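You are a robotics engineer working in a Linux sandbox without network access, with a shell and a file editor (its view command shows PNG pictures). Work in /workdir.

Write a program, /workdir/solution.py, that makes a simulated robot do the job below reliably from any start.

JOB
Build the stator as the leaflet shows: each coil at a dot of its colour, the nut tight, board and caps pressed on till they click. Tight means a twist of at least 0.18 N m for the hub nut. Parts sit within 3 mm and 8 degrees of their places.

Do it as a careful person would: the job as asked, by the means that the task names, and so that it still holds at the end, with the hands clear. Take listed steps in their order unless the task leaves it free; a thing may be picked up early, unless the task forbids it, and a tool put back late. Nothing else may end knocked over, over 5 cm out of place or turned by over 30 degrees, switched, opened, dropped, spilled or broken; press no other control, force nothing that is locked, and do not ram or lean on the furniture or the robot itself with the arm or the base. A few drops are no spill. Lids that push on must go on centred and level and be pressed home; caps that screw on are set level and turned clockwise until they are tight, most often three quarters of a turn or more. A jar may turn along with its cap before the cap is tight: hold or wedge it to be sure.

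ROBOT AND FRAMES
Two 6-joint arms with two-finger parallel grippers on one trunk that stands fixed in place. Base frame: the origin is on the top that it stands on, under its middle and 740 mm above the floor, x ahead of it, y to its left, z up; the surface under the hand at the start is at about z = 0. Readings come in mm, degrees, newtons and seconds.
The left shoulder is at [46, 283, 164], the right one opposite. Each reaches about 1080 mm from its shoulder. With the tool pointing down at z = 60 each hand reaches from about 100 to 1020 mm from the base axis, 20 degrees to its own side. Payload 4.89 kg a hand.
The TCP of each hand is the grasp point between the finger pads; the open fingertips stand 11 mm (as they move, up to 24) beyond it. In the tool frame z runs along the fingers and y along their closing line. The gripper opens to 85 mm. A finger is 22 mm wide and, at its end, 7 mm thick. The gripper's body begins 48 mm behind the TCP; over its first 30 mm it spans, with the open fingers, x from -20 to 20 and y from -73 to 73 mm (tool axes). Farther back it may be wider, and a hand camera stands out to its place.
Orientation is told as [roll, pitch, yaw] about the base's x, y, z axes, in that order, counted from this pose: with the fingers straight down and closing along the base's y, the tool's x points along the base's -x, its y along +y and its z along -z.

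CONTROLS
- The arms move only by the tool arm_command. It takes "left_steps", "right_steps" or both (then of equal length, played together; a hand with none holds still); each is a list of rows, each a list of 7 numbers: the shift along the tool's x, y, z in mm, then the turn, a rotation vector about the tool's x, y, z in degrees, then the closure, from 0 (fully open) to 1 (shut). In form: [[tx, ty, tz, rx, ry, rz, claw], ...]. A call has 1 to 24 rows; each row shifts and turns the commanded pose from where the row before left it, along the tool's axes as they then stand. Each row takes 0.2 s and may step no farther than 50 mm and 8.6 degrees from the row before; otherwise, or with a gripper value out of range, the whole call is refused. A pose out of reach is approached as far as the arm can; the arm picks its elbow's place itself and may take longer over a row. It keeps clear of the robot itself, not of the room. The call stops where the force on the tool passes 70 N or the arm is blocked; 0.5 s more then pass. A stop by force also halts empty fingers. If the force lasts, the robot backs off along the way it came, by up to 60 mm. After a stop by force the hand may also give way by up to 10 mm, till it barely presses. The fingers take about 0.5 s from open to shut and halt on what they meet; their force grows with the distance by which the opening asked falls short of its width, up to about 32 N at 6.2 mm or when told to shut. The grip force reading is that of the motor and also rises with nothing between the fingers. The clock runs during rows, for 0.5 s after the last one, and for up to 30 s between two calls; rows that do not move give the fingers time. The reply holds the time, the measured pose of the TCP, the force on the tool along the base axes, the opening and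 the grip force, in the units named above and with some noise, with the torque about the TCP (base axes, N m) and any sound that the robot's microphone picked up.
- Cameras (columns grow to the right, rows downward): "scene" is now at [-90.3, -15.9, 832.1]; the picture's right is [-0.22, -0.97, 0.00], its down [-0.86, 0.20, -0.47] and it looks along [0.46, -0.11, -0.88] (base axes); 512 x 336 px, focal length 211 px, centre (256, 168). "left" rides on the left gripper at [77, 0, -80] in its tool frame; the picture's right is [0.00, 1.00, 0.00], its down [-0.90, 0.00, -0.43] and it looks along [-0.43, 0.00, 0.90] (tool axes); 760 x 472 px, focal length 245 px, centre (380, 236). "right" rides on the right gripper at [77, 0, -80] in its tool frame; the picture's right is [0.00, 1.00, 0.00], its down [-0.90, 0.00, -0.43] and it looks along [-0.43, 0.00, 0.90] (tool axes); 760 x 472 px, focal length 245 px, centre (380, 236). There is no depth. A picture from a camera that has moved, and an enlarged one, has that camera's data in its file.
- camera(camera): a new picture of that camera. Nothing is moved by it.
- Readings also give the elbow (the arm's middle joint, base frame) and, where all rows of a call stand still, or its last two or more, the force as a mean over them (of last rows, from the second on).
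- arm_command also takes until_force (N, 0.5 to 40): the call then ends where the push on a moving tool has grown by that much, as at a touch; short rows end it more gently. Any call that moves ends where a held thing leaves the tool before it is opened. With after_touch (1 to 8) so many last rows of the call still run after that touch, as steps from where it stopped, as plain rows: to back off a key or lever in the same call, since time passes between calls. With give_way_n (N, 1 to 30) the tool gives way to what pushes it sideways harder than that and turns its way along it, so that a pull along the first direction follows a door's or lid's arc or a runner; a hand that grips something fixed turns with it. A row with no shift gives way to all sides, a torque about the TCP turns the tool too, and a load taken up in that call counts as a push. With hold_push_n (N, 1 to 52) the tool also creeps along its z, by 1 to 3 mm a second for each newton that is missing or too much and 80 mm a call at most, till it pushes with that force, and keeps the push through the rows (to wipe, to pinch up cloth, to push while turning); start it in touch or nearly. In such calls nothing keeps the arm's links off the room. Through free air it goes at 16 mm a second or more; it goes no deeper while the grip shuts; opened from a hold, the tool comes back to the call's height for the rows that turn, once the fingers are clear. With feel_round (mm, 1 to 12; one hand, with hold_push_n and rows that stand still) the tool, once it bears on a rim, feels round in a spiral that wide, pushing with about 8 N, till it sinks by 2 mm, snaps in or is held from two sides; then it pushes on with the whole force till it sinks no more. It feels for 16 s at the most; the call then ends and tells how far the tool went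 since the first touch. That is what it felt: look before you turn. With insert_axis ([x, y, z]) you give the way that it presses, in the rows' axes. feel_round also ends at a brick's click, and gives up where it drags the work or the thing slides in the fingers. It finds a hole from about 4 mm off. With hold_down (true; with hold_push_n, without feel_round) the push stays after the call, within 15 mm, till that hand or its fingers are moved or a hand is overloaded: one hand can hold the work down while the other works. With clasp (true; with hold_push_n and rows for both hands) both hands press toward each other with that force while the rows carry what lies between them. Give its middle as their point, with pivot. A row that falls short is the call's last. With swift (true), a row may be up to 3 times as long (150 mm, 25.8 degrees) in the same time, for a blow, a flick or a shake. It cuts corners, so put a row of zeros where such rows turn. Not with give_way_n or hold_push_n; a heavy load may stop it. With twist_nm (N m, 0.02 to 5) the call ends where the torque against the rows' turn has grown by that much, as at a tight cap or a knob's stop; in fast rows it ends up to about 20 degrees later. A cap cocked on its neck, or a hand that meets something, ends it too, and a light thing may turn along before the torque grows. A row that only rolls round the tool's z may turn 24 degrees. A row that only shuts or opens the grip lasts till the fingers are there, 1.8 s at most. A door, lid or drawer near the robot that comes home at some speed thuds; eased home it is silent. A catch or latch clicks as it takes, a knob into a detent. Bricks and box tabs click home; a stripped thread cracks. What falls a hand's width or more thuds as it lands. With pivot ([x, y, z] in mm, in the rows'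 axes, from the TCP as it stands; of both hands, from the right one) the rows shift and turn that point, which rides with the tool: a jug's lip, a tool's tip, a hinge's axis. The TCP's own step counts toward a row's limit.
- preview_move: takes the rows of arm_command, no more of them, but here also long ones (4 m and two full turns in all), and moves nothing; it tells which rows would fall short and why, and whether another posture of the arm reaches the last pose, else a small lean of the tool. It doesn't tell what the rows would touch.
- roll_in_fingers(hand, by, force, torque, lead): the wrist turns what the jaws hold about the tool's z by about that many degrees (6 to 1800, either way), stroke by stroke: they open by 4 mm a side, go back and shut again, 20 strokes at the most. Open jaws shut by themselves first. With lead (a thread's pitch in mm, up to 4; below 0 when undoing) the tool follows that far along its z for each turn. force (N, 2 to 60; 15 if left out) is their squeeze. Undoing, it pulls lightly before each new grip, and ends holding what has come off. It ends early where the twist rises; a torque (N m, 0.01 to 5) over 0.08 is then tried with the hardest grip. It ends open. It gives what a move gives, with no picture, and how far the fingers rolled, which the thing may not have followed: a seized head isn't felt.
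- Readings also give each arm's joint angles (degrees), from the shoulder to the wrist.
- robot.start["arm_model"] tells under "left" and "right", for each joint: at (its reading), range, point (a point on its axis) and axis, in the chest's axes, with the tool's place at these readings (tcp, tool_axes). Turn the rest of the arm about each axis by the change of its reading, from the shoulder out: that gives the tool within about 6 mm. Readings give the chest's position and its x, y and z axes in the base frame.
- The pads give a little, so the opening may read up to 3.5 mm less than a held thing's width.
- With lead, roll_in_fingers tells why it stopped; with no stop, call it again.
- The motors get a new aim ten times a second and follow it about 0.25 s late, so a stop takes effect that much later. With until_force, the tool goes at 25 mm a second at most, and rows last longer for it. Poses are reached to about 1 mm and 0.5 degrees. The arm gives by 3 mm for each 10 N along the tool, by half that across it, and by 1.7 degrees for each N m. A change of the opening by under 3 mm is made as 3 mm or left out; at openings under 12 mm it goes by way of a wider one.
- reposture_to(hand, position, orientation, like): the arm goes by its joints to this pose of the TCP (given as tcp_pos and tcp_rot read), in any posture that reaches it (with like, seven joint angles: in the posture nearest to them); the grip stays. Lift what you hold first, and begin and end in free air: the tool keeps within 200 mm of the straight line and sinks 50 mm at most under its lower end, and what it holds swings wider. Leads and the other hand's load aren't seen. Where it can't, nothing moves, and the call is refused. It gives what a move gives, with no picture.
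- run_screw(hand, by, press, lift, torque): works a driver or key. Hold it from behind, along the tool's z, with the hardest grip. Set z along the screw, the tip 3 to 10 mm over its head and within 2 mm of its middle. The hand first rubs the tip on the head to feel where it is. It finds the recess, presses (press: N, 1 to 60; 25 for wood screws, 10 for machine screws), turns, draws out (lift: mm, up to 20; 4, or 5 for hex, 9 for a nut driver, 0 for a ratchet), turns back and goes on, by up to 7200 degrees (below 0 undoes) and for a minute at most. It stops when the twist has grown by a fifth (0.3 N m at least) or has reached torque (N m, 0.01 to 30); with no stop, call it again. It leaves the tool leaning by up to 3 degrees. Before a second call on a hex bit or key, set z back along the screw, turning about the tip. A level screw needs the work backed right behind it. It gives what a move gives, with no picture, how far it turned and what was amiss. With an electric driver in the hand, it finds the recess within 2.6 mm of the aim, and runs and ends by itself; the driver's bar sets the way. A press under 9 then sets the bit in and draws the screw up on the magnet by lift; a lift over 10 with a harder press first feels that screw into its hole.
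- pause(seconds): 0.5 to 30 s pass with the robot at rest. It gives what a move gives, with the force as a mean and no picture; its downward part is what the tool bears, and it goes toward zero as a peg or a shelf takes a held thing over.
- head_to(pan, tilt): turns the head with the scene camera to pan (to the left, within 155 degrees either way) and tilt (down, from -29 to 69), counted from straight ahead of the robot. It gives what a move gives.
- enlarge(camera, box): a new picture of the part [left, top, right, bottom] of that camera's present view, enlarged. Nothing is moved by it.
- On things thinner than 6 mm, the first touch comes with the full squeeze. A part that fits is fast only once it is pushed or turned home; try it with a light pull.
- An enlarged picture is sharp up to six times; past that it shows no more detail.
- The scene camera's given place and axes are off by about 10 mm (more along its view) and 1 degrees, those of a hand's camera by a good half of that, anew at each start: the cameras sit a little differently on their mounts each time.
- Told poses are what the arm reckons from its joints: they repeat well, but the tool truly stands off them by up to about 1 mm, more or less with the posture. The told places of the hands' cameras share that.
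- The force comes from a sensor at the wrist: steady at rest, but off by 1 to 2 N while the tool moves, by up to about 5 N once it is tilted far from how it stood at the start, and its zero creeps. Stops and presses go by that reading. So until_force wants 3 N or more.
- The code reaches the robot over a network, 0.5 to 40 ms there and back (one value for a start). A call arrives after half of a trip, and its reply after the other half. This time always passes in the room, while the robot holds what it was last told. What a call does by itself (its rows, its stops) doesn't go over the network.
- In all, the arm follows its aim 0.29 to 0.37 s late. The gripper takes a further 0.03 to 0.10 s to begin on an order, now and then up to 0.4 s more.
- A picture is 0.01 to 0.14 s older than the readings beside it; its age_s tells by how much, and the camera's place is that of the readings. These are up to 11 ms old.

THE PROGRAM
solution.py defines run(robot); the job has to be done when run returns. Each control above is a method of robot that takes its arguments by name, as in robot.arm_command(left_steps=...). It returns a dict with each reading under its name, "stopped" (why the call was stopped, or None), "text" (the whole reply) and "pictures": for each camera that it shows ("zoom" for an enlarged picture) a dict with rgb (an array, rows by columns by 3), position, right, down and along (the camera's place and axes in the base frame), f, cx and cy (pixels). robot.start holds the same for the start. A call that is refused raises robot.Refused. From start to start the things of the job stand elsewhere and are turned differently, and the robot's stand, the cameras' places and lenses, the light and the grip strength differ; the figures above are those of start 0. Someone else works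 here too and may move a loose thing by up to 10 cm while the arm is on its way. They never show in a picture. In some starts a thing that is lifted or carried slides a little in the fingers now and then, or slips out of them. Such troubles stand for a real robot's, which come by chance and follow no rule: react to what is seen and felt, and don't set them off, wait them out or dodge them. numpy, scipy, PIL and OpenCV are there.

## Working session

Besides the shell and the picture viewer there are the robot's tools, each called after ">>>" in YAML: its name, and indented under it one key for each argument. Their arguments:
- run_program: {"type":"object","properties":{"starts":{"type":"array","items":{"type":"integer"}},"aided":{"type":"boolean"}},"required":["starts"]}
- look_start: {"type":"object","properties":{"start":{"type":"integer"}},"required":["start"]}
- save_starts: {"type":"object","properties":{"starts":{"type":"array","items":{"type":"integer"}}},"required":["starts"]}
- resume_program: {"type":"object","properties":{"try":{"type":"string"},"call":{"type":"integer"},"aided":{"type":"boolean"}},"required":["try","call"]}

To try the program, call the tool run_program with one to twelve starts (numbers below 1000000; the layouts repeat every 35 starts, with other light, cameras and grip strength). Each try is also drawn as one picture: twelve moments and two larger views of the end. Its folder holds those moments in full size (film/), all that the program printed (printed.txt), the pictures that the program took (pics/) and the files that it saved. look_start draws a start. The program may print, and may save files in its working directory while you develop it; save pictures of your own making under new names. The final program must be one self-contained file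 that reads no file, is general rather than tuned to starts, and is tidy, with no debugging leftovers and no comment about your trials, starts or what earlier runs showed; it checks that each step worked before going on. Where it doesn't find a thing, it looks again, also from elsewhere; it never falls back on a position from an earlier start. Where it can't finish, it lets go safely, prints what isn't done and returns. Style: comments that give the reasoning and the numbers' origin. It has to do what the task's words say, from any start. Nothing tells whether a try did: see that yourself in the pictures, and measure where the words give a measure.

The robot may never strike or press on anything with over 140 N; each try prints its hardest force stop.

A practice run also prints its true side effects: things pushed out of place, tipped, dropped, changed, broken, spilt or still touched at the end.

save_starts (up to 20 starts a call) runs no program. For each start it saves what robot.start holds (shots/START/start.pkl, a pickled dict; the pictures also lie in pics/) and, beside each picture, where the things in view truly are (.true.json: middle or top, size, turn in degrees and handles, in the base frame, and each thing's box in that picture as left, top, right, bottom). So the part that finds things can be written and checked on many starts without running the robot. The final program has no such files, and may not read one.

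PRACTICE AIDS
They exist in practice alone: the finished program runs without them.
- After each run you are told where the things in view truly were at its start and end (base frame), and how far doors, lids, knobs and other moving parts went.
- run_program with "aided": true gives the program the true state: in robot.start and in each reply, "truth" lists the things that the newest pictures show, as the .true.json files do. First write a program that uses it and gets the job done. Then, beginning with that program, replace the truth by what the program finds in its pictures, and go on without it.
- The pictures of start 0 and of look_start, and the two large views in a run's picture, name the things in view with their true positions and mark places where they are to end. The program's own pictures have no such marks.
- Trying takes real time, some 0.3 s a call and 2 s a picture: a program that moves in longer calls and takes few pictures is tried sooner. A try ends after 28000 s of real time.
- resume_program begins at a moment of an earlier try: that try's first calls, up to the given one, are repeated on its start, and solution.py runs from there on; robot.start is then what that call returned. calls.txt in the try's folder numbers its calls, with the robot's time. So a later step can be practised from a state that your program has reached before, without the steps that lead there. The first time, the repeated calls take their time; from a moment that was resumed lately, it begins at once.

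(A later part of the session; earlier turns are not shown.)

```bash
cd /workdir; cat src/10_head.py src/15_log.py src/20_shapes.py src/25_kinds.py
```

```text
"""Builds the segmented stator of the leaflet.

Order of work, as on the leaflet: four yellow, four green and four blue coils, the terminal plate,
the spacer, the nut, the hall board and the three caps.

Every part goes through the same loop: find it, look at it again from just above, grip it, see how
it sits in the fingers, line it up with its seat in the same picture, push it home by feel, let go
and check it by eye. A part that lies on its side, or that no hand can take with the grip it needs
for assembly, is first stood upright on a free spot of the bench.

Units are mm, degrees, newtons and seconds. Poses are 4 x 4 matrices, in the base frame unless
said otherwise. The sizes of the parts were triangulated from close pictures of them.
"""
import copy
import functools
import itertools
from dataclasses import dataclass, replace

import cv2
import numpy as np
from scipy import ndimage
from scipy.optimize import least_squares
from scipy.sparse import csgraph
from scipy.spatial import ConvexHull
from scipy.spatial.transform import Rotation

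X, Y, Z = np.eye(3)


class Trouble(Exception):
    """A step did not work. The message says what was seen or felt."""


class Lost(Trouble):
    """A part is not where it was thought to be; place tells where to look for it."""

    def __init__(self, message, place):
        super().__init__(message)
        self.place = place


# ---------------------------------------------------------------------------------------------
# Poses
# ---------------------------------------------------------------------------------------------

def make_pose(axes, place=(0, 0, 0)):
    pose = np.eye(4)
    pose[:3, :3] = axes
    pose[:3, 3] = place
    return pose


def shift(place):
    return make_pose(np.eye(3), place)


def turn(vector):
    """The turn by a rotation vector in degrees."""
    return make_pose(Rotation.from_rotvec(vector, degrees=True).as_matrix())


def nudge(six):
    """A shift (first three numbers) and a turn (last three) as one pose."""
    return shift(six[:3]) @ turn(six[3:])


def inverse(pose):
    return make_pose(pose[:3, :3].T, -pose[:3, :3].T @ pose[:3, 3])


def apply(pose, points):
    return np.asarray(points, float) @ pose[:3, :3].T + pose[:3, 3]


def difference(start, end):
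    """The six numbers that nudge start onto end, in start's own axes."""
    step = inverse(start) @ end
    return np.r_[step[:3, 3], Rotation.from_matrix(step[:3, :3]).as_rotvec(degrees=True)]


def apart(start, end):
    """The distance and the angle between two poses."""
    six = difference(start, end)
    return np.linalg.norm(six[:3]), np.linalg.norm(six[3:])


def unit(vectors):
    return vectors / (np.linalg.norm(vectors, axis=-1, keepdims=True) + 1e-12)


def polar(radius, angle, z=0.0):
    return np.array([radius * np.cos(np.radians(angle)), radius * np.sin(np.radians(angle)), z])


def heading(vector):
    return np.degrees(np.arctan2(vector[1], vector[0]))


DOWN = make_pose(np.diag([-1.0, 1.0, -1.0]))    # the tool at roll = pitch = yaw = 0


def log(*a, **k):
    pass


# ---------------------------------------------------------------------------------------------
# Shapes: each thing is a few convex pieces of one colour each
# ---------------------------------------------------------------------------------------------

def box(x, y, z, bevel=0.0):
    """The corners of a box, given by its ranges; bevel breaks its edges."""
    low, high = np.transpose([x, y, z]).astype(float)
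    insets = (1 - np.eye(3)) * bevel
    return np.array([corner for inset in insets
                     for corner in itertools.product(*zip(low + inset, high - inset))])


def lathe(profile, at=(0, 0), sides=24):
    """The corners of a round body about an upright axis; profile lists (radius, height)."""
    return np.array([polar(radius, angle, z) + [*at, 0] for radius, z in profile
                     for angle in np.arange(sides) * 360 / sides])


def spot(radius, z, at=(0, 0)):
    """A round mark or hole, drawn as a film on a level face."""
    return lathe([(radius, z - 0.05), (radius, z + 0.05)], at)


def upright_prism(outline, z):
    """A prism whose outline lists (x, y) for one side and is mirrored to the other."""
    return np.array([(x, side * y, h) for x, y in outline for side in (1, -1) for h in z])


class Shape:
    """Convex pieces, with points along their edges for matching against pictures."""

    def __init__(self, pieces):
        self.colours = [colour for colour, _ in pieces]
        self.pieces = [corners for _, corners in pieces]
        self.corners = np.vstack(self.pieces)
        self.planes = []
        samples = []
        for number, corners in enumerate(self.pieces):
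            hull = ConvexHull(corners)
            self.planes.append(np.unique(hull.equations.round(5), axis=0))
            for face, neighbours in enumerate(hull.neighbors):
                for opposite, other in enumerate(neighbours):
                    normals = hull.equations[[face, other], :3]
                    a, b = corners[np.delete(hull.simplices[face], opposite)]
                    length = np.linalg.norm(b - a)
                    if other < face or normals[0] @ normals[1] > 0.9999 or length < 0.3:
                        continue
                    count = int(np.ceil(length / 1.5))
                    samples += [(*(a + (b - a) * (k + 0.5) / count), *unit(b - a),
                                 *normals.ravel(), number) for k in range(count)]
        samples = np.array(samples)
        self.points, self.tangents = samples[:, 0:3], samples[:, 3:6]
        self.normals = samples[:, 6:12].reshape(-1, 2, 3)
        self.radius = np.linalg.norm(self.corners, axis=1).max()

    def cast(self, pose, origin, targets):
        """For the rays from origin to targets: the first piece hit (-1 for none), and how far
        along the ray (1 is at the target)."""
        back = inverse(pose)
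        origin = apply(back, origin)
        rays = (apply(back, targets) - origin).astype(np.float32)
        first, depth = np.full(len(rays), -1), np.full(len(rays), np.inf)
        near = np.flatnonzero(origin @ origin - (unit(rays) @ origin) ** 2 < self.radius ** 2)
        for number, planes in enumerate(self.planes if len(near) else []):
            slope = planes[:, :3].astype(np.float32) @ rays[near].T + np.float32(1e-9)
            reach = -(planes[:, :3] @ origin + planes[:, 3]).astype(np.float32)[:, None] / slope
            enter = np.where(slope < 0, reach, 0).max(0)
            hit = (enter < np.where(slope > 0, reach, np.inf).min(0)) & (enter < depth[near])
            first[near[hit]], depth[near[hit]] = number, enter[hit]
        return first, depth


def fingertip(opening):
    """How far the fingertips stand beyond the TCP, found by touching the bench."""
    return float(np.interp(opening, [0, 22, 40, 60, 85], [24.4, 24.3, 22.8, 19.2, 11.0]))


def finger_boxes(opening):
    """The ranges of pad, backing and knuckle of the finger on the tool's +y side."""
    tip, face = fingertip(opening), opening / 2
    return [((-11, 11), (face, face + 7), (tip - 42, tip)),
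            ((-10, 10), (face + 7, face + 13.5), (tip - 42, tip - 8)),
            ((-17, 17), (face, face + 27), (tip - 75, tip - 42))]


def finger_shape(opening):
    """The fingers as they hide things from the hand's own camera, a little oversize."""
    return Shape([("hand", box(np.add(x, [-1, 1]), np.add(y, [0, 1]), np.add(z, [-20, 0.7]))
                   * [1, side, 1]) for x, y, z in finger_boxes(opening) for side in (1, -1)])


def winding(x_ends, proud):
    """A stretch of a coil's winding: a rounded rectangle that grows toward the shoe."""
    corners = []
    for x in x_ends:
        radius, end = (np.interp(x, [-6.9, 11], sizes) + proud for sizes in ([7.2, 9.3], [21.6, 22.7]))
        for angle, y, z in itertools.product(range(0, 91, 15), (1, -1), (1, -1)):
            across, up, _ = polar(radius, angle) + [4.1, end - radius, 0]
            corners.append((x, y * across, z * up))
    return np.array(corners)


def coil_shape(colour):
    """x runs from the dovetail to the pole shoe, z along the dovetail."""
    shoe = [(13.1, 18.1)] + [(17.6 - y * y / 158, y) for y in np.linspace(0, 18.1, 5)]
    return Shape([(colour, box((-9.0, -6.9), (-12.3, 12.3), (-23.9, 23.9), 0.5)),
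                  (colour, box((11.0, 13.1), (-14.9, 14.9), (-23.9, 23.9), 0.5)),
                  ("copper", winding((-6.9, 11.0), 0.0)),
                  (colour, winding((-1.0, 5.1), 0.2)),
                  ("iron", upright_prism([(-18, 6.5), (-9, 3.5)], (-12, 12))),
                  ("iron", upright_prism(shoe, (-12, 12)))])


DOTS = ["yellow", "yellow", "green", "green", "blue", "blue"] * 2     # from the key, anticlockwise
DOT_PLACES = np.array([polar(36.5, 30 * number, 73) for number in range(12)])
KEY = Shape([("dark", box((7.2, 10), (-1.9, 1.9), (73, 82)))])         # on the foot of the shaft
DOT_RING = Shape([(colour, spot(4.7, 73, at[:2])) for colour, at in zip(DOTS, DOT_PLACES)])

# The hub on its fixture. x runs toward the key; the origin is on the bench.
HUB = Shape([("blue", box((-90, 90), (-90, 90), (0, 13))),
             ("dark", lathe([(77, 13), (77, 36)])),
             ("pale", lathe([(50, 49), (50, 73)])),
             ("steel", lathe([(7.4, 73), (7.4, 112)], sides=12))]
            + [("steel", lathe([(7, 13), (7, 19)], (x, y), 6)) for x in (-79, 79) for y in (-79, 79)])

TRAY_FLOOR = 4
TRAY = Shape([("tray", box((-115, 115), (-80, 80), (0, TRAY_FLOOR)))]
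             + [("tray", box((-115, 115), (66, 80), (0, 18)) * [1, side, 1]) for side in (1, -1)]
             + [("tray", box((101, 115), (-80, 80), (0, 18)) * [side, 1, 1]) for side in (1, -1)])

# The leaflet's stand is a tent; the origin is at its lower front edge, and it leans back along x.
# It is drawn as a stair, 6 mm oversize. The bench's back rail runs a little behind it.
LEAFLET_HALF, LEAFLET_TOP, RAIL = 210, np.array([149.0, 0, 265]), 235
LEAFLET = Shape([("paper", box((LEAFLET_TOP[0] * step / 30 - 6, 200 - 1.5 * step), (-216, 216),
                               (0, LEAFLET_TOP[2] * (step + 1) / 30))) for step in range(30)])

# The foot of the camera mast, in the base frame.
MAST_FOOT = Shape([("mast", lathe([(56, 0), (56, 45)])), ("mast", box((-125, 62), (-23, 23), (0, 113)))])

STUDS = {"yellow": polar(36, -55), "green": polar(36, 0), "blue": polar(36, 55)}    # on the plate
PINS = np.array([(-31.0, 20, 0), (-31.0, -20, 0)])

# x runs toward the keyway; the origin is in the middle of the underside.
PLATE = Shape([("dark", lathe([(50, 0), (50, 2.8)], sides=48)), ("dark", lathe([(14, 2.8), (14, 13.9)])),
               ("hole", spot(8.1, 13.9)), ("pale", spot(1.2, 14, (12.4, 0)))]
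              + [(colour, spot(9, 3, at[:2])) for colour, at in STUDS.items()]
              + [("stud", lathe([(2.4, 3), (2.4, 11.9), (1.8, 12.6)], at[:2], 12)) for at in STUDS.values()]
              + [("pale", lathe([(2.1, 2.8), (2.1, 7.5), (1.4, 8.2)], at[:2], 12)) for at in PINS])

SPACER = Shape([("brass", lathe([(10.8, -6), (11.5, -5.3), (11.5, 5.3), (10.8, 6)]))]
               + [(colour, spot(radius, side * z)) for side in (1, -1)
                  for colour, radius, z in (("brass", 10.8, 6), ("hole", 9, 6.05))])

# Two of its flats face along y.
NUT = Shape([("pale", lathe([(12.7, -4.7), (12.7, 4.7)], sides=6)),
             ("pale", lathe([(10.1, -5.5), (11, -4.7), (11, 4.7), (10.1, 5.5)]))]
            + [(colour, spot(radius, side * z)) for side in (1, -1)
               for colour, radius, z in (("pale", 10.1, 5.5), ("hole", 8.1, 5.55))])

# The sensors are on the -x side; the origin is on the underside, between the holes.
BOARD = Shape([("green", box((-10, 10), (-27, 27), (0, 1.55))),
               ("pale", box((-4, 8), (-10, 10), (1.55, 14.6), 0.9)),
               ("dark", box((-1.5, 5.5), (-8, 8), (14.55, 14.7)))]
              + [("hole", spot(2.5, 1.55, (0, y))) for y in PINS[:, 1]]
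              + [("dark", box((-8.7, -6.8), (y - 1.9, y + 1.9), (1.55, 6.4))) for y in (-12, 0, 12)])


def cap_shape(colour):
    """The closed, chamfered end is up."""
    return Shape([(colour, lathe([(6.5, -10.5), (6.5, 9.05), (5.1, 10.5)])), ("hole", spot(2.9, -10.5))])


# ---------------------------------------------------------------------------------------------
# The kinds of parts: how they look, lie, are gripped and go in
# ---------------------------------------------------------------------------------------------

def spins(step, extent=360):
    return [turn(Z * angle) for angle in range(0, extent, step)]


SQUARE = np.array(list(itertools.product((-1, 1), (-1, 1), [0])))
FACE = np.array(list(itertools.product(np.linspace(-1, 1, 9), [0], np.linspace(-1, 1, 9))))


@dataclass(eq=False)
class Grip:
    """A way to pinch a part. The frame's origin lies between the two faces, its y runs across
    them, and its z is up when the part is put down again."""
    frame: np.ndarray
    width: float
    face: tuple                         # half the size of a face, along the frame's x and z
    bite: float                         # how far below the origin the fingertips may go
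    assembles: bool = True              # whether the part can be put in its seat with this grip
    skew: float = 0.0                   # the hand comes turned by this; the pads then turn the part

    @property
    def gape(self):
        return self.width + 13          # wide enough to go round a part that is 6 mm off

    @property
    def release(self):
        return self.width + 8           # the gripper ignores much smaller changes

    @property
    def rights(self):
        """Whether the part stands upright once it is put down."""
        return abs(self.frame[2, 2]) > 0.9

    def tool(self, lean, aside, up, floor):
        """The tool's pose in the part's frame when it leans so far about the closing line and
        takes the part so far off centre, and the share of the faces that the pads then cover. The
        fingertips keep above a floor, given by its upward direction and level in the part's frame."""
        axes = self.frame @ turn(Y * lean) @ DOWN
        limits = [(up, floor), (self.frame[:3, 2], self.frame[:3, 2] @ self.frame[:3, 3] - self.bite)]
        tips = apply(axes, SQUARE * [11, self.gape / 2 + 7, 0] + aside * X)
        depth = min(((tips @ way).min() - level) / -(axes[:3, 2] @ way) for way, level in limits)
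        face = apply(inverse(axes) @ self.frame, FACE * [self.face[0], 0, self.face[1]])
        cover = np.mean((np.abs(face[:, 0] - aside) < 11) & (face[:, 2] < depth))
        return axes @ shift([aside, 0, depth - fingertip(self.width)]), cover


def grips(symmetries, frame, *sizes, **more):
    """The same grip under each of a part's symmetries, and with the hand either way round."""
    return [Grip(symmetry @ frame @ flip, *sizes, **more) for symmetry in symmetries for flip in spins(180)]


def askew(square):
    """The same grips with the hand a little off square, for a part in a tight corner."""
    return [replace(grip, assembles=False, skew=skew) for grip in square for skew in (-12, 12)]


@dataclass(eq=False)
class Kind:
    name: str
    shape: Shape
    marks: dict             # the colours that tell it, each with the least area (mm2) ever in sight
    downs: list             # the directions that may point down when it rests, the upright one first
    grips: list
    likenesses: list        # turns after which it looks and fits the same

    def gap(self, pose, other):
        """The distance and the angle between two poses of the part, its symmetries left aside."""
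        return min((apart(pose @ likeness, other) for likeness in self.likenesses), key=lambda gap: gap[1])

    def standing(self, axes):
        """Its pose with these axes on a floor at the origin."""
        return make_pose(axes[:3, :3], -Z * (self.shape.corners @ axes[2, :3]).min())

    def rests(self):
        """For each way to rest, its different poses on a floor at the origin, 10 degrees apart."""
        ways = []
        for down in unit(np.array(self.downs, float)):
            axis = np.cross(down, -Z)
            angle = np.degrees(np.arctan2(np.linalg.norm(axis), -down[2]))
            rest = self.standing(turn(unit(axis + 1e-9 * Y) * angle))
            poses = [rest]
            for spin in spins(10)[1:]:
                if self.gap(spin @ rest, rest)[1] < 8:
                    break
                poses.append(spin @ rest)
            ways.append(poses)
        return ways


AS_IS = [np.eye(4)]
ENDS = [np.eye(4), turn(X * 180)]       # either end up
COLOURS = ["yellow", "green", "blue"]


def either_end(turns):
    return [spin @ end for spin in turns for end in ENDS]


def by_the_ends(length, face, bite):
    """Grips along the axis of a round part that lies on its side."""
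    return grips(spins(90), turn(X * 90), length, (face, face), bite, assembles=False)


# A coil is taken by the end of its two flanges. The fingertips stay 2.5 mm above the dovetail,
# whose end is level with the top of the hub once the coil is home. One that has fallen over is
# taken by the edges of the shoe, by its two ends, or between shoe and dovetail.
COIL_GRIPS = (grips(ENDS, shift([2.05, 0, 19]) @ turn(Z * 90), 22.1, (11, 4.5), 4.5)
              + grips(ENDS, shift(X * 14), 36.2, (1, 12), 12, assembles=False)
              + grips([shift(X * 2) @ turn(Z * angle) for angle in (15.7, 164.3, 90, -90)], turn(X * 90),
                      47.8, (10, 10), 10, assembles=False)
              + grips(ENDS, turn(X * 90) @ turn(Z * 90), 35.6, (10, 5), 5, assembles=False))
COILS = {colour: Kind(f"{colour} coil", coil_shape(colour), {colour: 60, "copper": 60},
                      [-Z, (-0.27, 0.96, 0), X, -X, (-0.8, 0, -0.6)], COIL_GRIPS, ENDS)
         for colour in COLOURS}

# On its stud a cap is held by its upper half, so that the fingers stay above the coils. One that
# stands on its head is first laid on its side.
CAP_GRIPS = (grips(spins(15, 180), shift(Z * 5), 13, (0, 4), 4.5)
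             + grips(spins(15, 180), np.eye(4), 13, (0, 9), 9, assembles=False)
             + grips(spins(30), turn(Y * 90), 13, (9, 0), 5, assembles=False) + by_the_ends(21, 4, 5))
CAPS = {colour: Kind(f"{colour} cap", cap_shape(colour), {colour: 60}, [-Z, X, Z], CAP_GRIPS, spins(15))
        for colour in COLOURS}

TERMINAL_PLATE = Kind("terminal plate", PLATE, {"dark": 3000, "yellow": 60, "green": 40, "blue": 60}, [-Z],
                      grips(spins(15, 180), shift(Z * 9.5), 28, (0, 4), 4.5), AS_IS)
BRASS_SPACER = Kind("spacer", SPACER, {"brass": 50}, [-Z, X],
                    grips(either_end(spins(15, 180)), np.eye(4), 23, (0, 5), 4) + by_the_ends(12, 9, 9),
                    either_end(spins(15)))
NUT_GRIPS = grips(either_end(spins(60, 180)), np.eye(4), 22, (6, 4.5), 3.5)
HUB_NUT = Kind("nut", NUT, {"pale": 70}, [-Z, Y], NUT_GRIPS + askew(NUT_GRIPS) + by_the_ends(11, 9, 9),
               either_end(spins(60)))

# The board is taken by its connector, above the sensors; by its ends only to turn it over.
BOARD_GRIPS = (grips(AS_IS, shift([2, 0, 11]), 20, (5, 3), 3.5)
               + grips(AS_IS, shift([2, 0, 11]) @ turn(Z * 90), 12, (9, 3), 3, assembles=False))
BOARD_GRIPS += askew(BOARD_GRIPS) + grips(AS_IS, turn(Y * 90), 54, (1, 10), 8, assembles=False)
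HALL_BOARD = Kind("hall board", BOARD, {"pale": 50, "dark": 30}, [-Z, (0.99, 0, 0.16), (-0.92, 0, 0.39), Z],
                  BOARD_GRIPS, AS_IS)

BY_SIZE = [[TERMINAL_PLATE], list(COILS.values()), [HALL_BOARD, HUB_NUT, BRASS_SPACER, *CAPS.values()]]


@dataclass(eq=False)
class Part:
    kind: Kind
    pose: np.ndarray

    @property
    def thing(self):
        return self.kind.shape, self.pose

    @property
    def corners(self):
        return apply(self.pose, self.kind.shape.corners)

    def overlaps(self, other):
        return apart(self.pose, other.pose)[0] < 0.5 * (self.kind.shape.radius + other.kind.shape.radius)


@dataclass(eq=False)
class Hold:
    """A part in the fingers; pose is in the tool's frame."""
    kind: Kind
    grip: Grip
    pose: np.ndarray


@dataclass(eq=False)
class Seat:
    """Where a part is to end, on the hub or on the plate."""
    name: str
    kind: Kind
    place: np.ndarray
    on_plate: bool = False
    catch: float = 0.0                  # how far above its seat it is stopped by its snap or thread


SEATS = [Seat(f"{colour} coil at dot {number + 1}", COILS[colour], turn(Z * 30 * number) @ shift([62, 0, 61]))
         for colour in COLOURS for number in range(12) if DOTS[number] == colour]
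SEATS += [Seat("terminal plate", TERMINAL_PLATE, shift(Z * 73)),
          Seat("spacer", BRASS_SPACER, shift(Z * 20), on_plate=True),
          Seat("nut", HUB_NUT, shift(Z * 31.5), on_plate=True, catch=12),
          Seat("hall board", HALL_BOARD, shift([-31, 0, 3]), on_plate=True, catch=2)]
SEATS += [Seat(f"{colour} cap", CAPS[colour], shift(STUDS[colour] + Z * 13.5), on_plate=True, catch=4)
          for colour in reversed(COLOURS)]
```

```bash
cd /workdir; cat src/30_view.py src/35_fixtures.py
```

```text
# ---------------------------------------------------------------------------------------------
# Pictures
# ---------------------------------------------------------------------------------------------

# Colours are told apart by log(green / red) and log(green / blue), which shade does not change.
BENCH_TINT = np.array([0.47, 0.25])     # the bench mat, averaged over many lights and cameras


def tints(rgb):
    logs = np.log(rgb + 6.0)            # the 6 keeps grain in black areas from looking coloured
    return logs[..., 1] - logs[..., 0], logs[..., 1] - logs[..., 2]


def bench_pixels(rgb):
    over_red, over_blue = tints(rgb)
    return ((over_red > 0.25) & (over_red < 0.75) & (over_blue > 0.1) & (over_blue < 0.45)
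            & (rgb[..., 1] > 60))


def white_balance(rgb):
    """The channel gains that give the bench, seen in a wide picture, its usual colour."""
    rgb = cv2.blur(rgb.astype(np.float32), (3, 3))
    mat = bench_pixels(rgb)
    if mat.mean() < 0.03:
        return np.ones(3, np.float32)
    red, blue = np.exp([np.median(tint[mat]) for tint in tints(rgb)] - BENCH_TINT)
    return np.array([red, 1, blue], np.float32)


def colour_maps(rgb, bench_level):
    """For each colour, how surely (0 to 1) each pixel has it."""
    def above(values, limit, width=0.1):
        return np.clip((values - limit) / width + 0.5, 0, 1)

    a, b = tints(rgb)
    light = rgb[..., 1] / bench_level
    grey = 1 - above(np.hypot(a - 0.03, 1.3 * b), 0.25)
    yellowish = above(b, -2.5 * a, 0.2)
    green = above(b, 0.4, 0.08) * above(a, 0.22)
    # Metals shine: their highlights are nearly white, and brass mirrors the bench as dark green.
    return {"yellow": above(b, 0.55) * yellowish * (1 - above(a, 0.22)),
            "brass": np.maximum(above(b, 0.28) * above(a, -0.6) * (1 - above(a, 0.22)), green),
            "copper": above(b, 0.08 - 0.3 * a) * (1 - yellowish) * (1 - above(a, -0.12)),
            "green": green,
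            "blue": (1 - above(b, -0.28)) * above(a, 0.05),
            "pale": grey * above(light, 0.7, 0.2),
            "dark": grey * (1 - above(light, 0.7, 0.2)),
            "bench": (above(a, 0.18) * (1 - above(a, 0.75)) * above(b, 0.08)
                      * (1 - above(b, 0.42, 0.08)))}


# The other surfaces that a colour's map answers to.
LOOKALIKES = {"yellow": ["brass"], "brass": ["yellow", "green", "copper"], "copper": [], "green": [], "blue": [],
              "pale": ["steel", "iron", "hole"], "dark": ["steel", "iron", "hole"]}


def told_camera(picture):
    """The camera's pose as told: x to the picture's right, y down it, z along the view."""
    axes = np.column_stack([picture["right"], picture["down"], picture["along"]])
    return make_pose(Rotation.from_matrix(axes).as_matrix(), picture["position"])


class View:
    """A picture and the camera that took it, which is off its told pose by error. blockers lists
    the things, as (shape, pose), that may hide what is sought."""

    def __init__(self, picture, gains, error=np.eye(4), blockers=()):
        raw = picture["rgb"].astype(np.float32)
        self.rgb = cv2.GaussianBlur(raw, (0, 0), 0.7) * gains
        self.told = told_camera(picture)
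        self.camera = self.told @ error
        self.blockers = list(blockers)
        self.unmasked = np.ones(np.floor_divide(raw.shape[:2], 4) + 1, bool)    # in blocks of 4 px
        self.explained = {}                     # for a colour, the blocks where known things show it
        self.focal = picture["f"]
        self.centre = np.array([picture["cx"], picture["cy"]]) - 0.5    # pixel 0 spans 0 to 1
        # Each picture has its own exposure; the bench is the measure of light and dark.
        mat = bench_pixels(self.rgb)
        self.bench_level = np.median(self.rgb[mat, 1]) if mat.mean() > 0.05 else 150.0

    @property
    def eye(self):
        return self.camera[:3, 3]

    def pixels(self, points):
        local = apply(inverse(self.camera), points)
        return self.centre + self.focal * local[..., :2] / np.maximum(local[..., 2:], 1e-3)

    def on_level(self, pixels, z):
        """Where the rays through these pixels meet the level plane at height z."""
        flat = (np.asarray(pixels, float) - self.centre) / self.focal
        rays = np.concatenate([flat, np.ones_like(flat[..., :1])], -1) @ self.camera[:3, :3].T
        return self.eye + rays * (z - self.eye[2]) / rays[..., 2:]

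    def shows(self, points):
        """Whether each point is in the picture and not behind a thing known to be in the way."""
        flat = points.reshape(-1, 3)
        pixels = self.pixels(flat)
        seen = ((pixels > 1) & (pixels < np.subtract(self.rgb.shape[1::-1], 2))).all(1)
        seen[seen] = self.unmasked[tuple((pixels[seen, ::-1] // 4).astype(int).T)]
        short = flat + 3 * unit(self.eye - flat)        # what a point lies on does not hide it
        for shape, pose in self.blockers:
            seen[seen] = shape.cast(pose, self.eye, short[seen])[1] > 1
        return seen.reshape(points.shape[:-1])

    def behind(self, things):
        """The same picture with more things in the way."""
        view = copy.copy(self)
        view.blockers = self.blockers + list(things)
        return view

    def block_ends(self):
        """Where the ray through each block meets the bench."""
        return self.on_level(np.indices(self.unmasked.shape)[::-1].reshape(2, -1).T * 4 + 2, 0)

    def without(self, things=(), capsules=()):
        """The same picture with all left out that shows these things or (ends, radius) capsules."""
        ends = self.block_ends()
        rays = np.stack([ends * 0 + self.eye, ends], 1)
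        hit = np.zeros(len(ends), bool)
        for shape, pose in things:
            hit |= shape.cast(pose, self.eye, ends)[0] >= 0
        for axis, radius in capsules:
            hit |= segment_gaps(rays, axis) < radius
        view = copy.copy(self)
        view.unmasked = self.unmasked & ~ndimage.binary_dilation(hit.reshape(self.unmasked.shape))
        return view

    def knowing(self, things):
        """The same picture, less the colours that these things account for. A part of another
        colour that lies on them still shows."""
        ends = self.block_ends()
        shown, nearest = np.full(len(ends), ""), np.full(len(ends), np.inf)
        for shape, pose in things:
            piece, depth = shape.cast(pose, self.eye, ends)
            shown = np.where(depth < nearest, np.array(shape.colours)[piece], shown)
            nearest = np.minimum(depth, nearest)
        view, shown = copy.copy(self), shown.reshape(self.unmasked.shape)
        view.explained = {colour: cv2.dilate(np.isin(shown, [colour, *others]).astype(np.uint8), disc(1))
                          for colour, others in LOOKALIKES.items()}
        return view

    def colours_at(self, pixels):
        return cv2.remap(self.rgb, pixels.astype(np.float32), None, cv2.INTER_LINEAR,
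                         borderMode=cv2.BORDER_REPLICATE)

    def flatten(self, middle, half, cell):
        """The picture redrawn on the level plane through a point, out to half from it: the cells'
        places, their colour maps, and which of them the picture shows."""
        steps = np.arange(-int(half / cell), int(half / cell) + 1) * cell
        places = middle + np.stack(np.meshgrid(steps, steps, [0], indexing="ij"), -1)[:, :, 0]
        seen, pixels = self.shows(places), self.pixels(places).astype(np.float32)
        maps = colour_maps(self.colours_at(pixels), self.bench_level)
        for colour, blocks in self.explained.items():
            maps[colour] *= 1 - cv2.remap(blocks, pixels / 4 - 0.5, None, cv2.INTER_NEAREST)
        return places, {name: (sure * seen).astype(np.float32) for name, sure in maps.items()}, seen


def match_colours(view, shape, colours, guesses, reach):
    """Slides each guessed pose sideways, by up to reach, to where the shape's colours best cover
    those of the picture. Gives (overlap, pose) for each; the overlap is the shared area over the
    joint area, from 0 to 1."""
    middle = np.mean([apply(guess, shape.corners).mean(0) for guess in guesses], axis=0)
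    cell = max(0.6, shape.radius / 35)
    halo = 2 * int(4 / cell) + 1                        # no such colour is expected 4 mm around
    inner = int((1.15 * shape.radius + 6) / cell)
    slide = int(np.ceil(reach / cell))
    places, maps, seen = view.flatten(middle, (inner + slide + 0.5) * cell, cell)
    window = places[slide:-slide, slide:-slide]
    seen = seen.astype(np.float32)
    coloured = np.minimum(sum(maps[colour] for colour in colours), 1)

    def cover(image, mask):
        return cv2.matchTemplate(image, mask.astype(np.float32), cv2.TM_CCORR)

    found = []
    for guess in guesses:
        piece = shape.cast(guess, view.eye, window.reshape(-1, 3))[0].reshape(window.shape[:2])
        drawn = np.array(shape.colours + [""])[piece]
        expected = np.isin(drawn, colours)
        around = cv2.dilate((piece >= 0).astype(np.uint8), np.ones((halo, halo), np.uint8))
        shared = sum(cover(maps[colour], drawn == colour) for colour in colours)
        # What is hidden counts a little, so that a sliver at the picture's edge cannot win.
        joint = (cover(0.9 * seen + 0.1, expected) + cover(coloured, (around > 0) & (drawn != "hole"))
                 - shared)
        overlap = shared / (joint + 1)
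        best = np.unravel_index(overlap.argmax(), overlap.shape)
        offset = np.r_[np.array(best) - slide, 0] * cell
        found.append((float(overlap[best]), shift(offset) @ guess))
    return found


def ranked(fits):
    """Entries that begin with a score, the best first."""
    return sorted(fits, key=lambda fit: -fit[0])


def visible_edges(view, shape, pose):
    """Which of the shape's edge points are outlines or sharp creases that the picture shows."""
    sight = apply(inverse(pose), view.eye) - shape.points
    facing = np.einsum("nkj,nj->nk", shape.normals, sight) > 0
    sharp = (shape.normals[:, 0] * shape.normals[:, 1]).sum(1) < 0.5
    chosen = np.flatnonzero((facing[:, 0] != facing[:, 1]) | (facing.all(1) & sharp))
    points = apply(pose, shape.points[chosen])
    hidden = (1 - shape.cast(pose, view.eye, points)[1]) * np.linalg.norm(sight[chosen], axis=1)
    return chosen[(hidden < 0.25) & view.shows(points)]


def nearest_edges(view, shape, pose, chosen, reach):
    """Looks across each edge point, up to reach mm to either side, for the picture's edge.
    Gives the pixel found, the direction across, the pixels per mm and whether there was one."""
    points = apply(pose, shape.points[chosen])
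    pixels = view.pixels(points)
    along = unit(view.pixels(points + 0.1 * shape.tangents[chosen] @ pose[:3, :3].T) - pixels)
    across = along[:, ::-1] * [1, -1]
    scale = np.median(view.focal / apply(inverse(view.camera), points)[:, 2])
    span = max(reach * scale, 2.0)
    steps = np.arange(-np.ceil(span) - 2, np.ceil(span) + 2.1, 0.5)
    lines = pixels[:, None] + steps[:, None] * across[:, None]
    # The root evens out light and shade; three lines side by side even out the grain.
    profile = np.sqrt(sum(view.colours_at(lines + k * along[:, None]) for k in (-1.5, 0, 1.5)) / 3)
    slope = np.linalg.norm(profile[:, 4:] - profile[:, :-4], axis=2)
    left, here, right = slope[:, :-2], slope[:, 1:-1], slope[:, 2:]
    steps = steps[3:-3]
    merit = np.where((here >= left) & (here > right), here, 0) * np.exp(-(steps / span) ** 2)
    rows, best = np.arange(len(points)), merit.argmax(1)
    left, here, right = left[rows, best], here[rows, best], right[rows, best]
    offset = steps[best] + 0.25 * (right - left) / np.maximum(2 * here - left - right, 1e-6)
    found = (merit[rows, best] > 0) & (here > 0.45)     # grain alone stays under this
    return pixels + offset[:, None] * across, across, scale, found


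def fit_edges(views, shape, pose, slack, axes=np.eye(4), widest=1.6):
    """Refines a pose till the shape's edges lie on those of the pictures, which are sought up to
    widest mm away. slack tells how far the pose may be off along and about the given axes (mm and
    degrees). Gives the pose and the share of the shape's edges that the pictures confirm."""
    centre = make_pose(axes[:3, :3], pose[:3, 3])
    local = inverse(centre) @ pose
    six, share = np.zeros(6), 0.0
    for reach in np.r_[np.geomspace(widest, 0.45, 6), 0.45]:
        now = centre @ nudge(six) @ local
        slopes, misses, fits = [], [], []
        for view in views:
            chosen = visible_edges(view, shape, now)
            if len(chosen) < 12:
                continue
            edge, across, scale, found = nearest_edges(view, shape, now, chosen, reach)

            def miss(change):
                points = apply(centre @ nudge(six + change) @ local, shape.points[chosen])
                return ((view.pixels(points) - edge) * across).sum(1) / scale

            base = miss(np.zeros(6))
            slopes.append(np.array([(miss(step) - base) / 0.01 for step in np.eye(6) * 0.01]).T[found])
            misses.append(base[found])
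            fits.append(found & (np.abs(base) < max(0.25, 1.0 / scale)))
        if not fits:
            return pose, 0.0
        slopes, misses, share = np.vstack(slopes), np.concatenate(misses), np.concatenate(fits).mean()
        change, stiff = np.zeros(6), np.diag(1 / np.square(slack))
        for _ in range(4):
            # Neighbouring points share their errors, so each counts as good to 0.5 mm only.
            weight = 1 / 0.5 ** 2 / (1 + ((misses + slopes @ change) / (0.35 * reach)) ** 2) ** 2
            change = -np.linalg.solve(slopes.T * weight @ slopes + stiff,
                                      slopes.T * weight @ misses + stiff @ six)
        six += change
    return centre @ nudge(six) @ local, float(share)


# ---------------------------------------------------------------------------------------------
# Finding the hub, the leaflet and the trays
# ---------------------------------------------------------------------------------------------

def guess_hub(view, around, reach):
    """The likeliest place of the hub in a wide picture, by its pale top, black disc and blue foot."""
    pose = shift([*around[:2], 0])
    for span in (reach, 40):            # the second round has the perspective right
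        guesses = [shift(pose[:3, 3]) @ turn(Z * angle) for angle in (0, 22, 45, 67)]
        pose = ranked(match_colours(view, HUB, ["blue", "dark", "pale"], guesses, span))[0][1]
    return pose


def find_dots(view, guess, reach, angles):
    """The pose of the hub by its ring of dots, which leaves half a turn open; None if it is not
    there."""
    def best(guesses):
        return ranked(match_colours(view, DOT_RING, COLOURS, guesses, reach))[0]

    pose = best([guess @ turn(Z * angle) for angle in angles])[1]
    # Till the camera is calibrated, the ring may seem up to 20 mm nearer or farther than it is.
    sight = unit(view.eye - apply(pose, 73 * Z))
    overlap, pose = ranked(best([shift(sight * step) @ pose]) for step in range(-24, 25, 8))[0]
    pose, share = fit_edges([view], DOT_RING, pose, [6, 6, 12, 3, 3, 3], widest=2.5)
    return pose if overlap > 0.25 and share > 0.6 else None


def calibrate(views, rings):
    """Finds how a hand's camera is off its told pose, from pictures taken while the hand turned
    over the hub, and the poses that the ring of dots seemed to have. Gives that error, the true
    pose of the hub and the mean miss in mm."""
    seen = [view.pixels(apply(ring, DOT_PLACES)) for view, ring in zip(views, rings)]
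    level = shift([*rings[0][:2, 3], 0]) @ turn(Z * heading(rings[0][:3, 0]))
    # The camera is off by about 6 mm and 0.6 degrees; the fixture stands flat on the bench.
    slack = np.array([6, 6, 6, 0.6, 0.6, 0.6, 20, 20, 0.1, 0.1, 0.1, 5])

    def misses(unknowns):
        dots, rows = apply(level @ nudge(unknowns[6:]), DOT_PLACES), []
        for view, pixels in zip(views, seen):
            local = apply(inverse(view.told @ nudge(unknowns[:6])), dots)
            rows.append(local[:, :2] - (pixels - view.centre) / view.focal * local[:, 2:])
        return np.ravel(rows)

    best = least_squares(lambda unknowns: np.r_[misses(unknowns) / 0.3, unknowns / slack],
                         np.zeros(12)).x
    hub = level @ nudge(best[6:])
    middle = apply(hub, DOT_PLACES).mean(0)
    return (nudge(best[:6]), shift([*middle[:2], 0]) @ turn(Z * heading(hub[:3, 0])),
            np.abs(misses(best)).mean())


def face_key(views, hub):
    """Turns the hub's pose by half a turn if the black key is on the other side of the shaft. Bare
    steel can look dark as well, so the key's outline counts as much as its darkness."""
    def evidence(pose):
        scores = []
        for view in (view for view in views if apply(inverse(pose), view.eye)[0] > 0):
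            key, share = fit_edges([view.behind([(HUB, pose)])], KEY, pose, [0.7, 0.7, 0.3, 0.1, 0.1, 0.5])
            middle = view.pixels(apply(key, [[KEY.corners.mean(0)]]))
            scores.append(share - view.colours_at(middle).mean() / view.bench_level)
        return np.mean(scores or [-0.4])    # the key gives -0.2 or more, bare steel -0.6 or less

    return max((hub, hub @ turn(Z * 180)), key=evidence)


def paper_and_bench(view):
    """Three images: 1 on the leaflet's paper, on the bench, and wherever the robot is not in the way."""
    maps = colour_maps(view.rgb, view.bench_level)
    rows, columns = np.indices(view.rgb.shape[:2])
    seen = view.without(view.blockers).unmasked[rows // 4, columns // 4].astype(np.float32)
    return seen * cv2.morphologyEx(maps["pale"], cv2.MORPH_CLOSE, np.ones((5, 5))), seen * maps["bench"], seen


def find_leaflet(views, hub):
    """The leaflet's pose and a score up to 1: paper just inside its edges, bench just before it
    and beside it. It stands 150 to 350 mm behind the hub, whose key points to the bench's front."""
    def probes(inset):
        across = np.linspace(-1, 1, 13)[:, None] * (LEAFLET_HALF - inset) * Y
        up = np.linspace(0.1, 0.8, 8)[:, None] * LEAFLET_TOP
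        paper = [across + unit(LEAFLET_TOP) * inset]
        paper += [up + side * (LEAFLET_HALF - inset) * Y for side in (1, -1)]
        beside = [up[:3] * X + side * (LEAFLET_HALF + inset) * Y for side in (1, -1)]
        return np.vstack(paper), np.vstack([across - inset * X] + beside)

    def scores(trials, inset):
        angles = np.radians(trials[:, 2:])
        total = np.zeros(len(trials))
        for kind, points in enumerate(probes(inset)):
            ahead, aside = points[:, 0] + trials[:, :1], points[:, 1] + trials[:, 1:2]
            world = np.stack([ahead * np.cos(angles) - aside * np.sin(angles),
                              ahead * np.sin(angles) + aside * np.cos(angles),
                              points[:, 2] + 0 * ahead], -1) + hub[:3, 3]
            sums, counts = 0.0, 0.5
            for view, image in zip(views, images):
                pixels = view.pixels(world).astype(np.float32)
                sums += cv2.remap(image[kind], pixels, None, cv2.INTER_NEAREST)
                counts += cv2.remap(image[2], pixels, None, cv2.INTER_NEAREST)
            total += (sums / counts).mean(1) / 2
        return total

    images = [paper_and_bench(view) for view in views]
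    trials = np.array(list(itertools.product(range(150, 351, 15), range(-160, 161, 20), range(140, 221, 4))))
    trials = trials + [0, 0, heading(hub[:3, 0])]
    best = trials[scores(trials, 16).argmax()]
    for inset, steps in ((8, (4, 5, 1.0)), (4, (1.5, 2, 0.4))):
        trials = best + np.array(list(itertools.product(range(-5, 6), repeat=3))) * steps
        best = trials[scores(trials, inset).argmax()]
    pose = shift(hub[:3, 3]) @ turn(Z * best[2]) @ shift([*best[:2], 0])
    return pose, scores(best[None], 8)[0]


def chart_bench(views, middle):
    """Places 4 mm apart, at half a tray's height, and for each 1 where the pictures show bench,
    -1 where they show something else and 0 where none shows it."""
    total = count = 0
    for view in views:
        places, maps, seen = view.flatten(middle + 9 * Z, 800, 4)
        total, count = total + 2 * maps["bench"] - seen, count + seen
    return places, (total / np.maximum(count, 1)).astype(np.float32)


def find_trays(places, chart):
    """The poses of all tray-sized rectangles that are not bench and have bench around them."""
    offsets = places[:81, :81] - places[40, 40]
    scores = []
    for spin in spins(2, 180):
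        beyond = (np.abs(apply(inverse(spin), offsets)[..., :2]) - TRAY.corners.max(0)[:2]).max(-1)
        stencil = np.sign(beyond) * (np.abs(beyond) < 20)
        scores.append(cv2.filter2D(chart, -1, stencil / np.abs(stencil).sum(), borderType=cv2.BORDER_CONSTANT))
    best, angles = np.max(scores, axis=0), 2 * np.argmax(scores, axis=0)
    peaks = (best > 0.5) & (best == cv2.dilate(best, disc(35)))
    return [shift([*place[:2], 0]) @ turn(Z * angle) for place, angle in zip(places[peaks], angles[peaks])]
```

```bash
cd /workdir; cat src/37_parts.py src/40_body.py
```

```text
# ---------------------------------------------------------------------------------------------
# Finding loose parts
# ---------------------------------------------------------------------------------------------

SURE = 0.35             # parts in full view score 0.4 to 0.9 in a wide picture, and more in a close one


def likely_places(places, maps, kind, any_way):
    """Where a flattened picture has a lone patch of the kind's colours and size. A part that may
    lie any way need not show all of its colours."""
    cell = places[1, 0, 0] - places[0, 0, 0]
    size = kind.shape.radius / cell
    window = (2 * int(size) + 1,) * 2
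    marks = [cv2.boxFilter(maps[colour], -1, window, normalize=False) * cell ** 2 > least
             for colour, least in kind.marks.items()]
    enough = np.any(marks, axis=0) if any_way else np.all(marks, axis=0)
    coloured = np.minimum(sum(maps[colour] for colour in kind.marks), 1)
    patch = (cv2.GaussianBlur(coloured, (0, 0), 0.5 * size)
             - 1.5 * cv2.GaussianBlur(coloured, (0, 0), 1.5 * size))
    return places[enough & (patch > 0.03) & (patch == cv2.dilate(patch, np.ones(window, np.uint8)))]


def distinct(kind, fits, angle, count):
    """The best few of the (score, pose) fits, no two of them turned alike."""
    chosen = []
    for score, pose in ranked(fits):
        if len(chosen) < count and all(kind.gap(pose, other)[1] > angle for _, other in chosen):
            chosen.append((score, pose))
    return chosen


def recognise(view, kind, place, floor, ways, reach):
    """The best fit of a part that rests, in one of the given ways, on a floor of that height and
    is seen within reach of a place. Gives a score from 0 to 1 and the pose."""
    guesses = []
    for poses in ways:
        height = apply(poses[0], kind.shape.corners)[:, 2].max()
        under = view.on_level(view.pixels(place), floor + height / 2) * [1, 1, 0] + floor * Z
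        guesses += [shift(under) @ pose for pose in poses]
    found = ranked(match_colours(view, kind.shape, list(kind.marks), guesses, reach))
    # Colours alone count for a little, so that a part that leans on something is not passed over.
    fits, enough = [(0.4 * found[0][0], found[0][1])], max(0.7 * found[0][0], 0.2)
    for overlap, pose in distinct(kind, [fit for fit in found if fit[0] > enough], 40, 4):
        pose, share = fit_edges([view], kind.shape, pose, [2, 2, 0.3, 0.3, 0.3, 6])
        fits.append((overlap * share, pose))
    return ranked(fits)[0]


def crossing(eyes, points):
    """The point nearest to the lines from each eye through its point."""
    squash = [np.eye(3) - np.outer(way, way) for way in unit(np.subtract(points, eyes))]
    return np.linalg.solve(sum(squash), sum(each @ eye for each, eye in zip(squash, eyes)))


def recognise_freely(views, kind, place):
    """The best fit of a part that is near a place, at any height and turned any way, in two
    pictures from different sides. Gives a score from 0 to 1 and the pose."""
    def match(turns, place, reach):
        guesses = [make_pose(axes[:3, :3], place) for axes in turns]
        fits = []
        for both in zip(*(match_colours(view, kind.shape, list(kind.marks), guesses, reach) for view in views)):
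            origins = [pose[:3, 3] for _, pose in both]
            middle = crossing([view.eye for view in views], origins)
            miss = np.linalg.norm(np.cross(middle - origins[0], unit(origins[0] - views[0].eye)))
            fits.append((np.sqrt(both[0][0] * both[1][0]) / (1 + (miss / 4) ** 2), make_pose(both[0][1][:3, :3], middle)))
        return ranked(fits)

    # 2400 random turns leave gaps of about 15 degrees; a symmetric part needs fewer.
    dice = np.random.default_rng(0)
    turns = Rotation.from_quat(dice.normal(size=(2400 // len(kind.likenesses) + 50, 4))).as_matrix()
    place = match(turns[:60], place, 35)[0][1][:3, 3]
    rough = distinct(kind, match(turns, place, 8)[:100], 25, 12)
    fits = []
    for _, pose in rough:
        nearby = [pose] + [turn(angles) @ pose for angles in dice.normal(0, 7, (20, 3))]
        overlap, pose = match(nearby, pose[:3, 3], 3)[0]
        pose, _ = fit_edges(views, kind.shape, pose, [3, 3, 3, 8, 8, 8], widest=2.5)
        pose, share = fit_edges(views, kind.shape, pose, [2, 2, 2, 4, 4, 4])
        fits.append((share * max(overlap, match([pose], pose[:3, 3], 1)[0][0]) ** 0.5, pose))
    return ranked(fits)[0]


def spot_parts(view, kinds, terrain, any_way):
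    """(rank of size, score, part) for all in a picture that looks like one of the kinds. Larger
    kinds go first, as their details look like small parts. Unless any_way, only caps are
    expected to lie on their side."""
    sightings = []
    for rank, group in enumerate(BY_SIZE):
        places, maps, _ = view.flatten(view.on_level(view.centre, 0), 400, 2)
        for kind in (kind for kind in group if kind in kinds):
            ways = kind.rests if any_way or kind in CAPS.values() else kind.rests[:1]
            for place in likely_places(places, maps, kind, any_way):
                floor = terrain.floor_seen(view.eye, place)
                if floor < UNKNOWN:             # what lies behind the rail belongs to other stations
                    score, pose = recognise(view, kind, place, floor, ways, 0.35 * kind.shape.radius + 3)
                    score *= view.shows(apply(pose, kind.shape.points)).mean()
                    if score > 0.15:
                        sightings.append((rank, score, Part(kind, pose)))
        view = view.without([part.thing for _, score, part in sightings if score > SURE])
    return sightings


def see_hold(view, hold, tool):
    """How a part now sits in the fingers, and the share of its edges that confirm this. The pads
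    fix it sideways; but it may have slid toward the fingertips and swung about the closing line."""
    pivot = shift(apply(hold.pose, hold.grip.frame[:3, 3]))
    fits = []
    for slide, swing in itertools.product((0, -3, 3, 6, 9), (0, -8, 8, -16, 16, -26, 26)):
        guess = tool @ shift(Z * slide) @ pivot @ turn(Y * swing) @ inverse(pivot) @ hold.pose
        pose, share = fit_edges([view], hold.kind.shape, guess, [0.4, 0.3, 2, 0.4, 4, 1], axes=tool)
        fits.append((share - abs(slide) / 150 - abs(swing) / 400, inverse(tool) @ pose, share))
    return ranked(fits)[0][1:]


# ---------------------------------------------------------------------------------------------
# The robot's body
# ---------------------------------------------------------------------------------------------

SIDES = {"left": 1, "right": -1}
FULL_OPENING = 85
UPPER_ARM, FOREARM, WRIST_OFFSET, WRIST, HAND = 425, 392, 134, 100, 242     # from arm_model
# arm_model's ranges less a few degrees, and less the stretched elbow and the straight wrist,
# where the joints could not follow the rows.
JOINT_RANGES = np.array([(-167, 167), (-92, 109), (15, 161), (-63, 270), (25, 155), (-171, 171)])

# The robot as capsules, sized to where preview_move says that it would meet itself; they agree
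# with it to about 8 mm. An arm's are base, shoulder, upper arm, elbow, forearm, three wrist links,
# camera, the box opposite to it, and pad and knuckle of each finger.
LINK_RADII = np.array([70, 63, 59, 61, 43, 54, 45, 41, 18, 29, 13, 21, 13, 21])
OWN_PAIRS = np.array([(outer, inner) for outer in range(5, 14) for inner in range(3)]
                     + [(outer, 4) for outer in range(8, 14)]).T
OWN_MARGIN, OTHER_MARGIN = 24, 11       # what the robot keeps free within an arm and between the two
MAST = np.array([[(-4, 0, 105), (-186, 0, 800)], [(0, 0, 0), (0, 0, 29)]])     # pole and base
MAST_RADII = np.array([23, 55])
FEET, FOOT_RADIUS = np.array([[(60, y, 52), (60, y, 54)] for y in (420, -420)]), 98


def hand_links(opening):
    """The ends of the hand's capsules in the tool's frame."""
    tip, face = fingertip(opening), opening / 2
    finger = np.array([[(0, face + 5, tip - 16), (0, face + 9, tip - 42)],
                       [(0, face + 14, tip - 58), (0, 45 + 0.1 * opening, -71)]])
    return np.vstack([[[(0, 0, -262), (0, 0, -110)], [(50, 0, -115), (80, 0, -104)],
                       [(-29, 0, -99), (-29, 0, -110)]], finger, finger * [1, -1, 1]])


def shoulder(side):
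    return np.array([60, 420 * side, 164.0])


def arm_plane(side, bearing):
    """The level directions along and across the plane that an arm bends in."""
    ahead = np.column_stack([np.cos(bearing), np.sin(bearing), np.zeros_like(bearing)])
    return ahead, side * np.cross(ahead, Z)


def forward(side, joints, opening=FULL_OPENING):
    """For rows of six joint angles: the tool's poses and the two ends of each link."""
    q = np.radians(np.atleast_2d(joints)).T[:, :, None]
    ahead, across = arm_plane(side, -side * q[0, :, 0])

    def leaning(angle):
        return ahead * np.sin(angle) + Z * np.cos(angle)

    root = shoulder(side) + 0 * ahead
    elbow = root + UPPER_ARM * leaning(q[1])
    first = elbow + FOREARM * leaning(q[1] + q[2])
    second = first + WRIST_OFFSET * across
    swivel = leaning(q[1] + q[2] - q[3] + np.pi / 2)
    z = across * np.cos(q[4]) + leaning(q[1] + q[2] - q[3] + np.pi) * np.sin(q[4])
    x = -swivel * np.cos(q[5]) + side * np.cross(z, swivel) * np.sin(q[5])
    poses = np.tile(np.eye(4), (len(x), 1, 1))
    poses[:, :3] = np.stack([x, np.cross(z, x), z, second + WRIST * swivel + HAND * z], 2)
    arm = [(root * [1, 1, 0] + 8 * across, root + 8 * across + 7 * Z),
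           (root + 38 * across, root + 149 * across),
           (root + 138 * across, elbow + 138 * across), (elbow + 7 * across, elbow + 159 * across),
           (elbow + 7 * across, first + 7 * across), (first - 13 * across, first + 127 * across),
           (second - 10 * swivel, second + 110 * swivel)]
    hand = carry(poses, hand_links(opening).reshape(-1, 3)).reshape(len(x), 7, 2, 3)
    return poses, np.concatenate([np.transpose(arm, (2, 0, 1, 3)), hand], 1)


def backward(side, poses):
    """The joint angles for tool poses, in the posture that the arms start in (elbow up, wrist
    unflipped); NaN where there are none."""
    poses = np.reshape(poses, (-1, 4, 4))
    x, z = poses[:, :3, 0], poses[:, :3, 2]
    wrist = poses[:, :3, 3] - HAND * z - shoulder(side)
    with np.errstate(invalid="ignore"):
        bearing = (np.arctan2(wrist[:, 1], wrist[:, 0])
                   + side * np.arcsin(WRIST_OFFSET / np.hypot(wrist[:, 0], wrist[:, 1])))
        ahead, across = arm_plane(side, bearing)
        lean = np.arctan2((z * ahead).sum(1), z[:, 2]) - np.pi / 2
        swivel = ahead * np.sin(lean)[:, None] + Z * np.cos(lean)[:, None]
        out, up = ((wrist - WRIST * swivel) * ahead).sum(1), (wrist - WRIST * swivel)[:, 2]
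        bend = np.arccos((out ** 2 + up ** 2 - UPPER_ARM ** 2 - FOREARM ** 2)
                         / (2 * UPPER_ARM * FOREARM))
        lift = np.arctan2(out, up) - np.arctan2(FOREARM * np.sin(bend),
                                                UPPER_ARM + FOREARM * np.cos(bend))
        joints = np.column_stack([
            -side * bearing, lift, bend, lift + bend + np.pi / 2 - lean,
            np.arccos((z * across).sum(1)),
            np.arctan2(side * (x * np.cross(z, swivel)).sum(1), -(x * swivel).sum(1))])
        lowest = JOINT_RANGES.mean(1) - 180
        return (np.degrees(joints) - lowest) % 360 + lowest


def carry(poses, points):
    """The same points under each of many poses."""
    return points @ poses[:, :3, :3].transpose(0, 2, 1) + poses[:, None, :3, 3]


def segment_gaps(first, second):
    """The distances between line segments, each given by its two ends."""
    def dot(a, b):
        return np.einsum("...i,...i->...", a, b)

    u, v = first[..., 1, :] - first[..., 0, :], second[..., 1, :] - second[..., 0, :]
    w = first[..., 0, :] - second[..., 0, :]
    uu, uv, vv, uw, vw = dot(u, u), dot(u, v), dot(v, v), dot(u, w), dot(v, w)
    s = np.clip((uv * vw - vv * uw) / (uu * vv - uv * uv + 1e-6), 0, 1)
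    t = np.clip((uv * s + vw) / vv, 0, 1)
    s = np.clip((uv * t - uw) / uu, 0, 1)
    return np.linalg.norm(w + s[..., None] * u - t[..., None] * v, axis=-1)


def body_clearance(side, joints, links, other_links):
    """For each posture, the room left between the arm and the rest of the robot; below 0 the
    robot would not go there."""
    outer, inner = OWN_PAIRS
    own = (segment_gaps(links[:, outer], links[:, inner])
           - LINK_RADII[outer] - LINK_RADII[inner] - OWN_MARGIN)
    fixed = np.concatenate([MAST, other_links])
    radii = np.r_[MAST_RADII, LINK_RADII + OTHER_MARGIN]
    rest = segment_gaps(links[:, 1:, None], fixed) - LINK_RADII[1:, None] - radii
    feet = segment_gaps(links[:, 4:, None], FEET) - LINK_RADII[4:, None] - FOOT_RADIUS
    # Over its own shoulder, the smallest step of the wrist would swing the arm round.
    ahead = arm_plane(side, np.radians(-side * joints[:, 0]))[0]
    out = ((links[:, 7, 0] - shoulder(side)) * ahead).sum(1)
    # A degree to a joint's limit counts as 3 mm.
    limits = 3 * np.minimum(joints - JOINT_RANGES[:, 0], JOINT_RANGES[:, 1] - joints)
    return np.min([own.min(1), rest.min((1, 2)), feet.min((1, 2)), limits.min(1), out - 80], axis=0)


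@functools.lru_cache
def hand_points(opening):
    """Points on the edges of fingers, linkage, wrist, camera and the box opposite to it."""
    blocks = [box(*ranges) * [1, side, 1] for ranges in finger_boxes(opening) for side in (1, -1)]
    fingers = Shape([("hand", block) for block in blocks]).points[::3]
    # The linkage reaches out to 73 mm when the hand is open; its lower end goes with the fingers.
    outline = [(opening / 2 + 31, fingertip(opening) - 48), (68 + opening / 17, -70), (68, -90)]
    linkage = np.array([(x, side * y, z) for x in (-20, 20) for side in (1, -1) for y, z in outline])
    body = Shape([("hand", linkage), ("hand", lathe([(38, -130), (38, -76)], sides=8)),
                  ("hand", box((58, 104), (-24, 24), (-122, -74))),
                  ("hand", box((-58, -30), (-22, 22), (-124, -80)))]).points[::6]
    return np.vstack([fingers, body])
```

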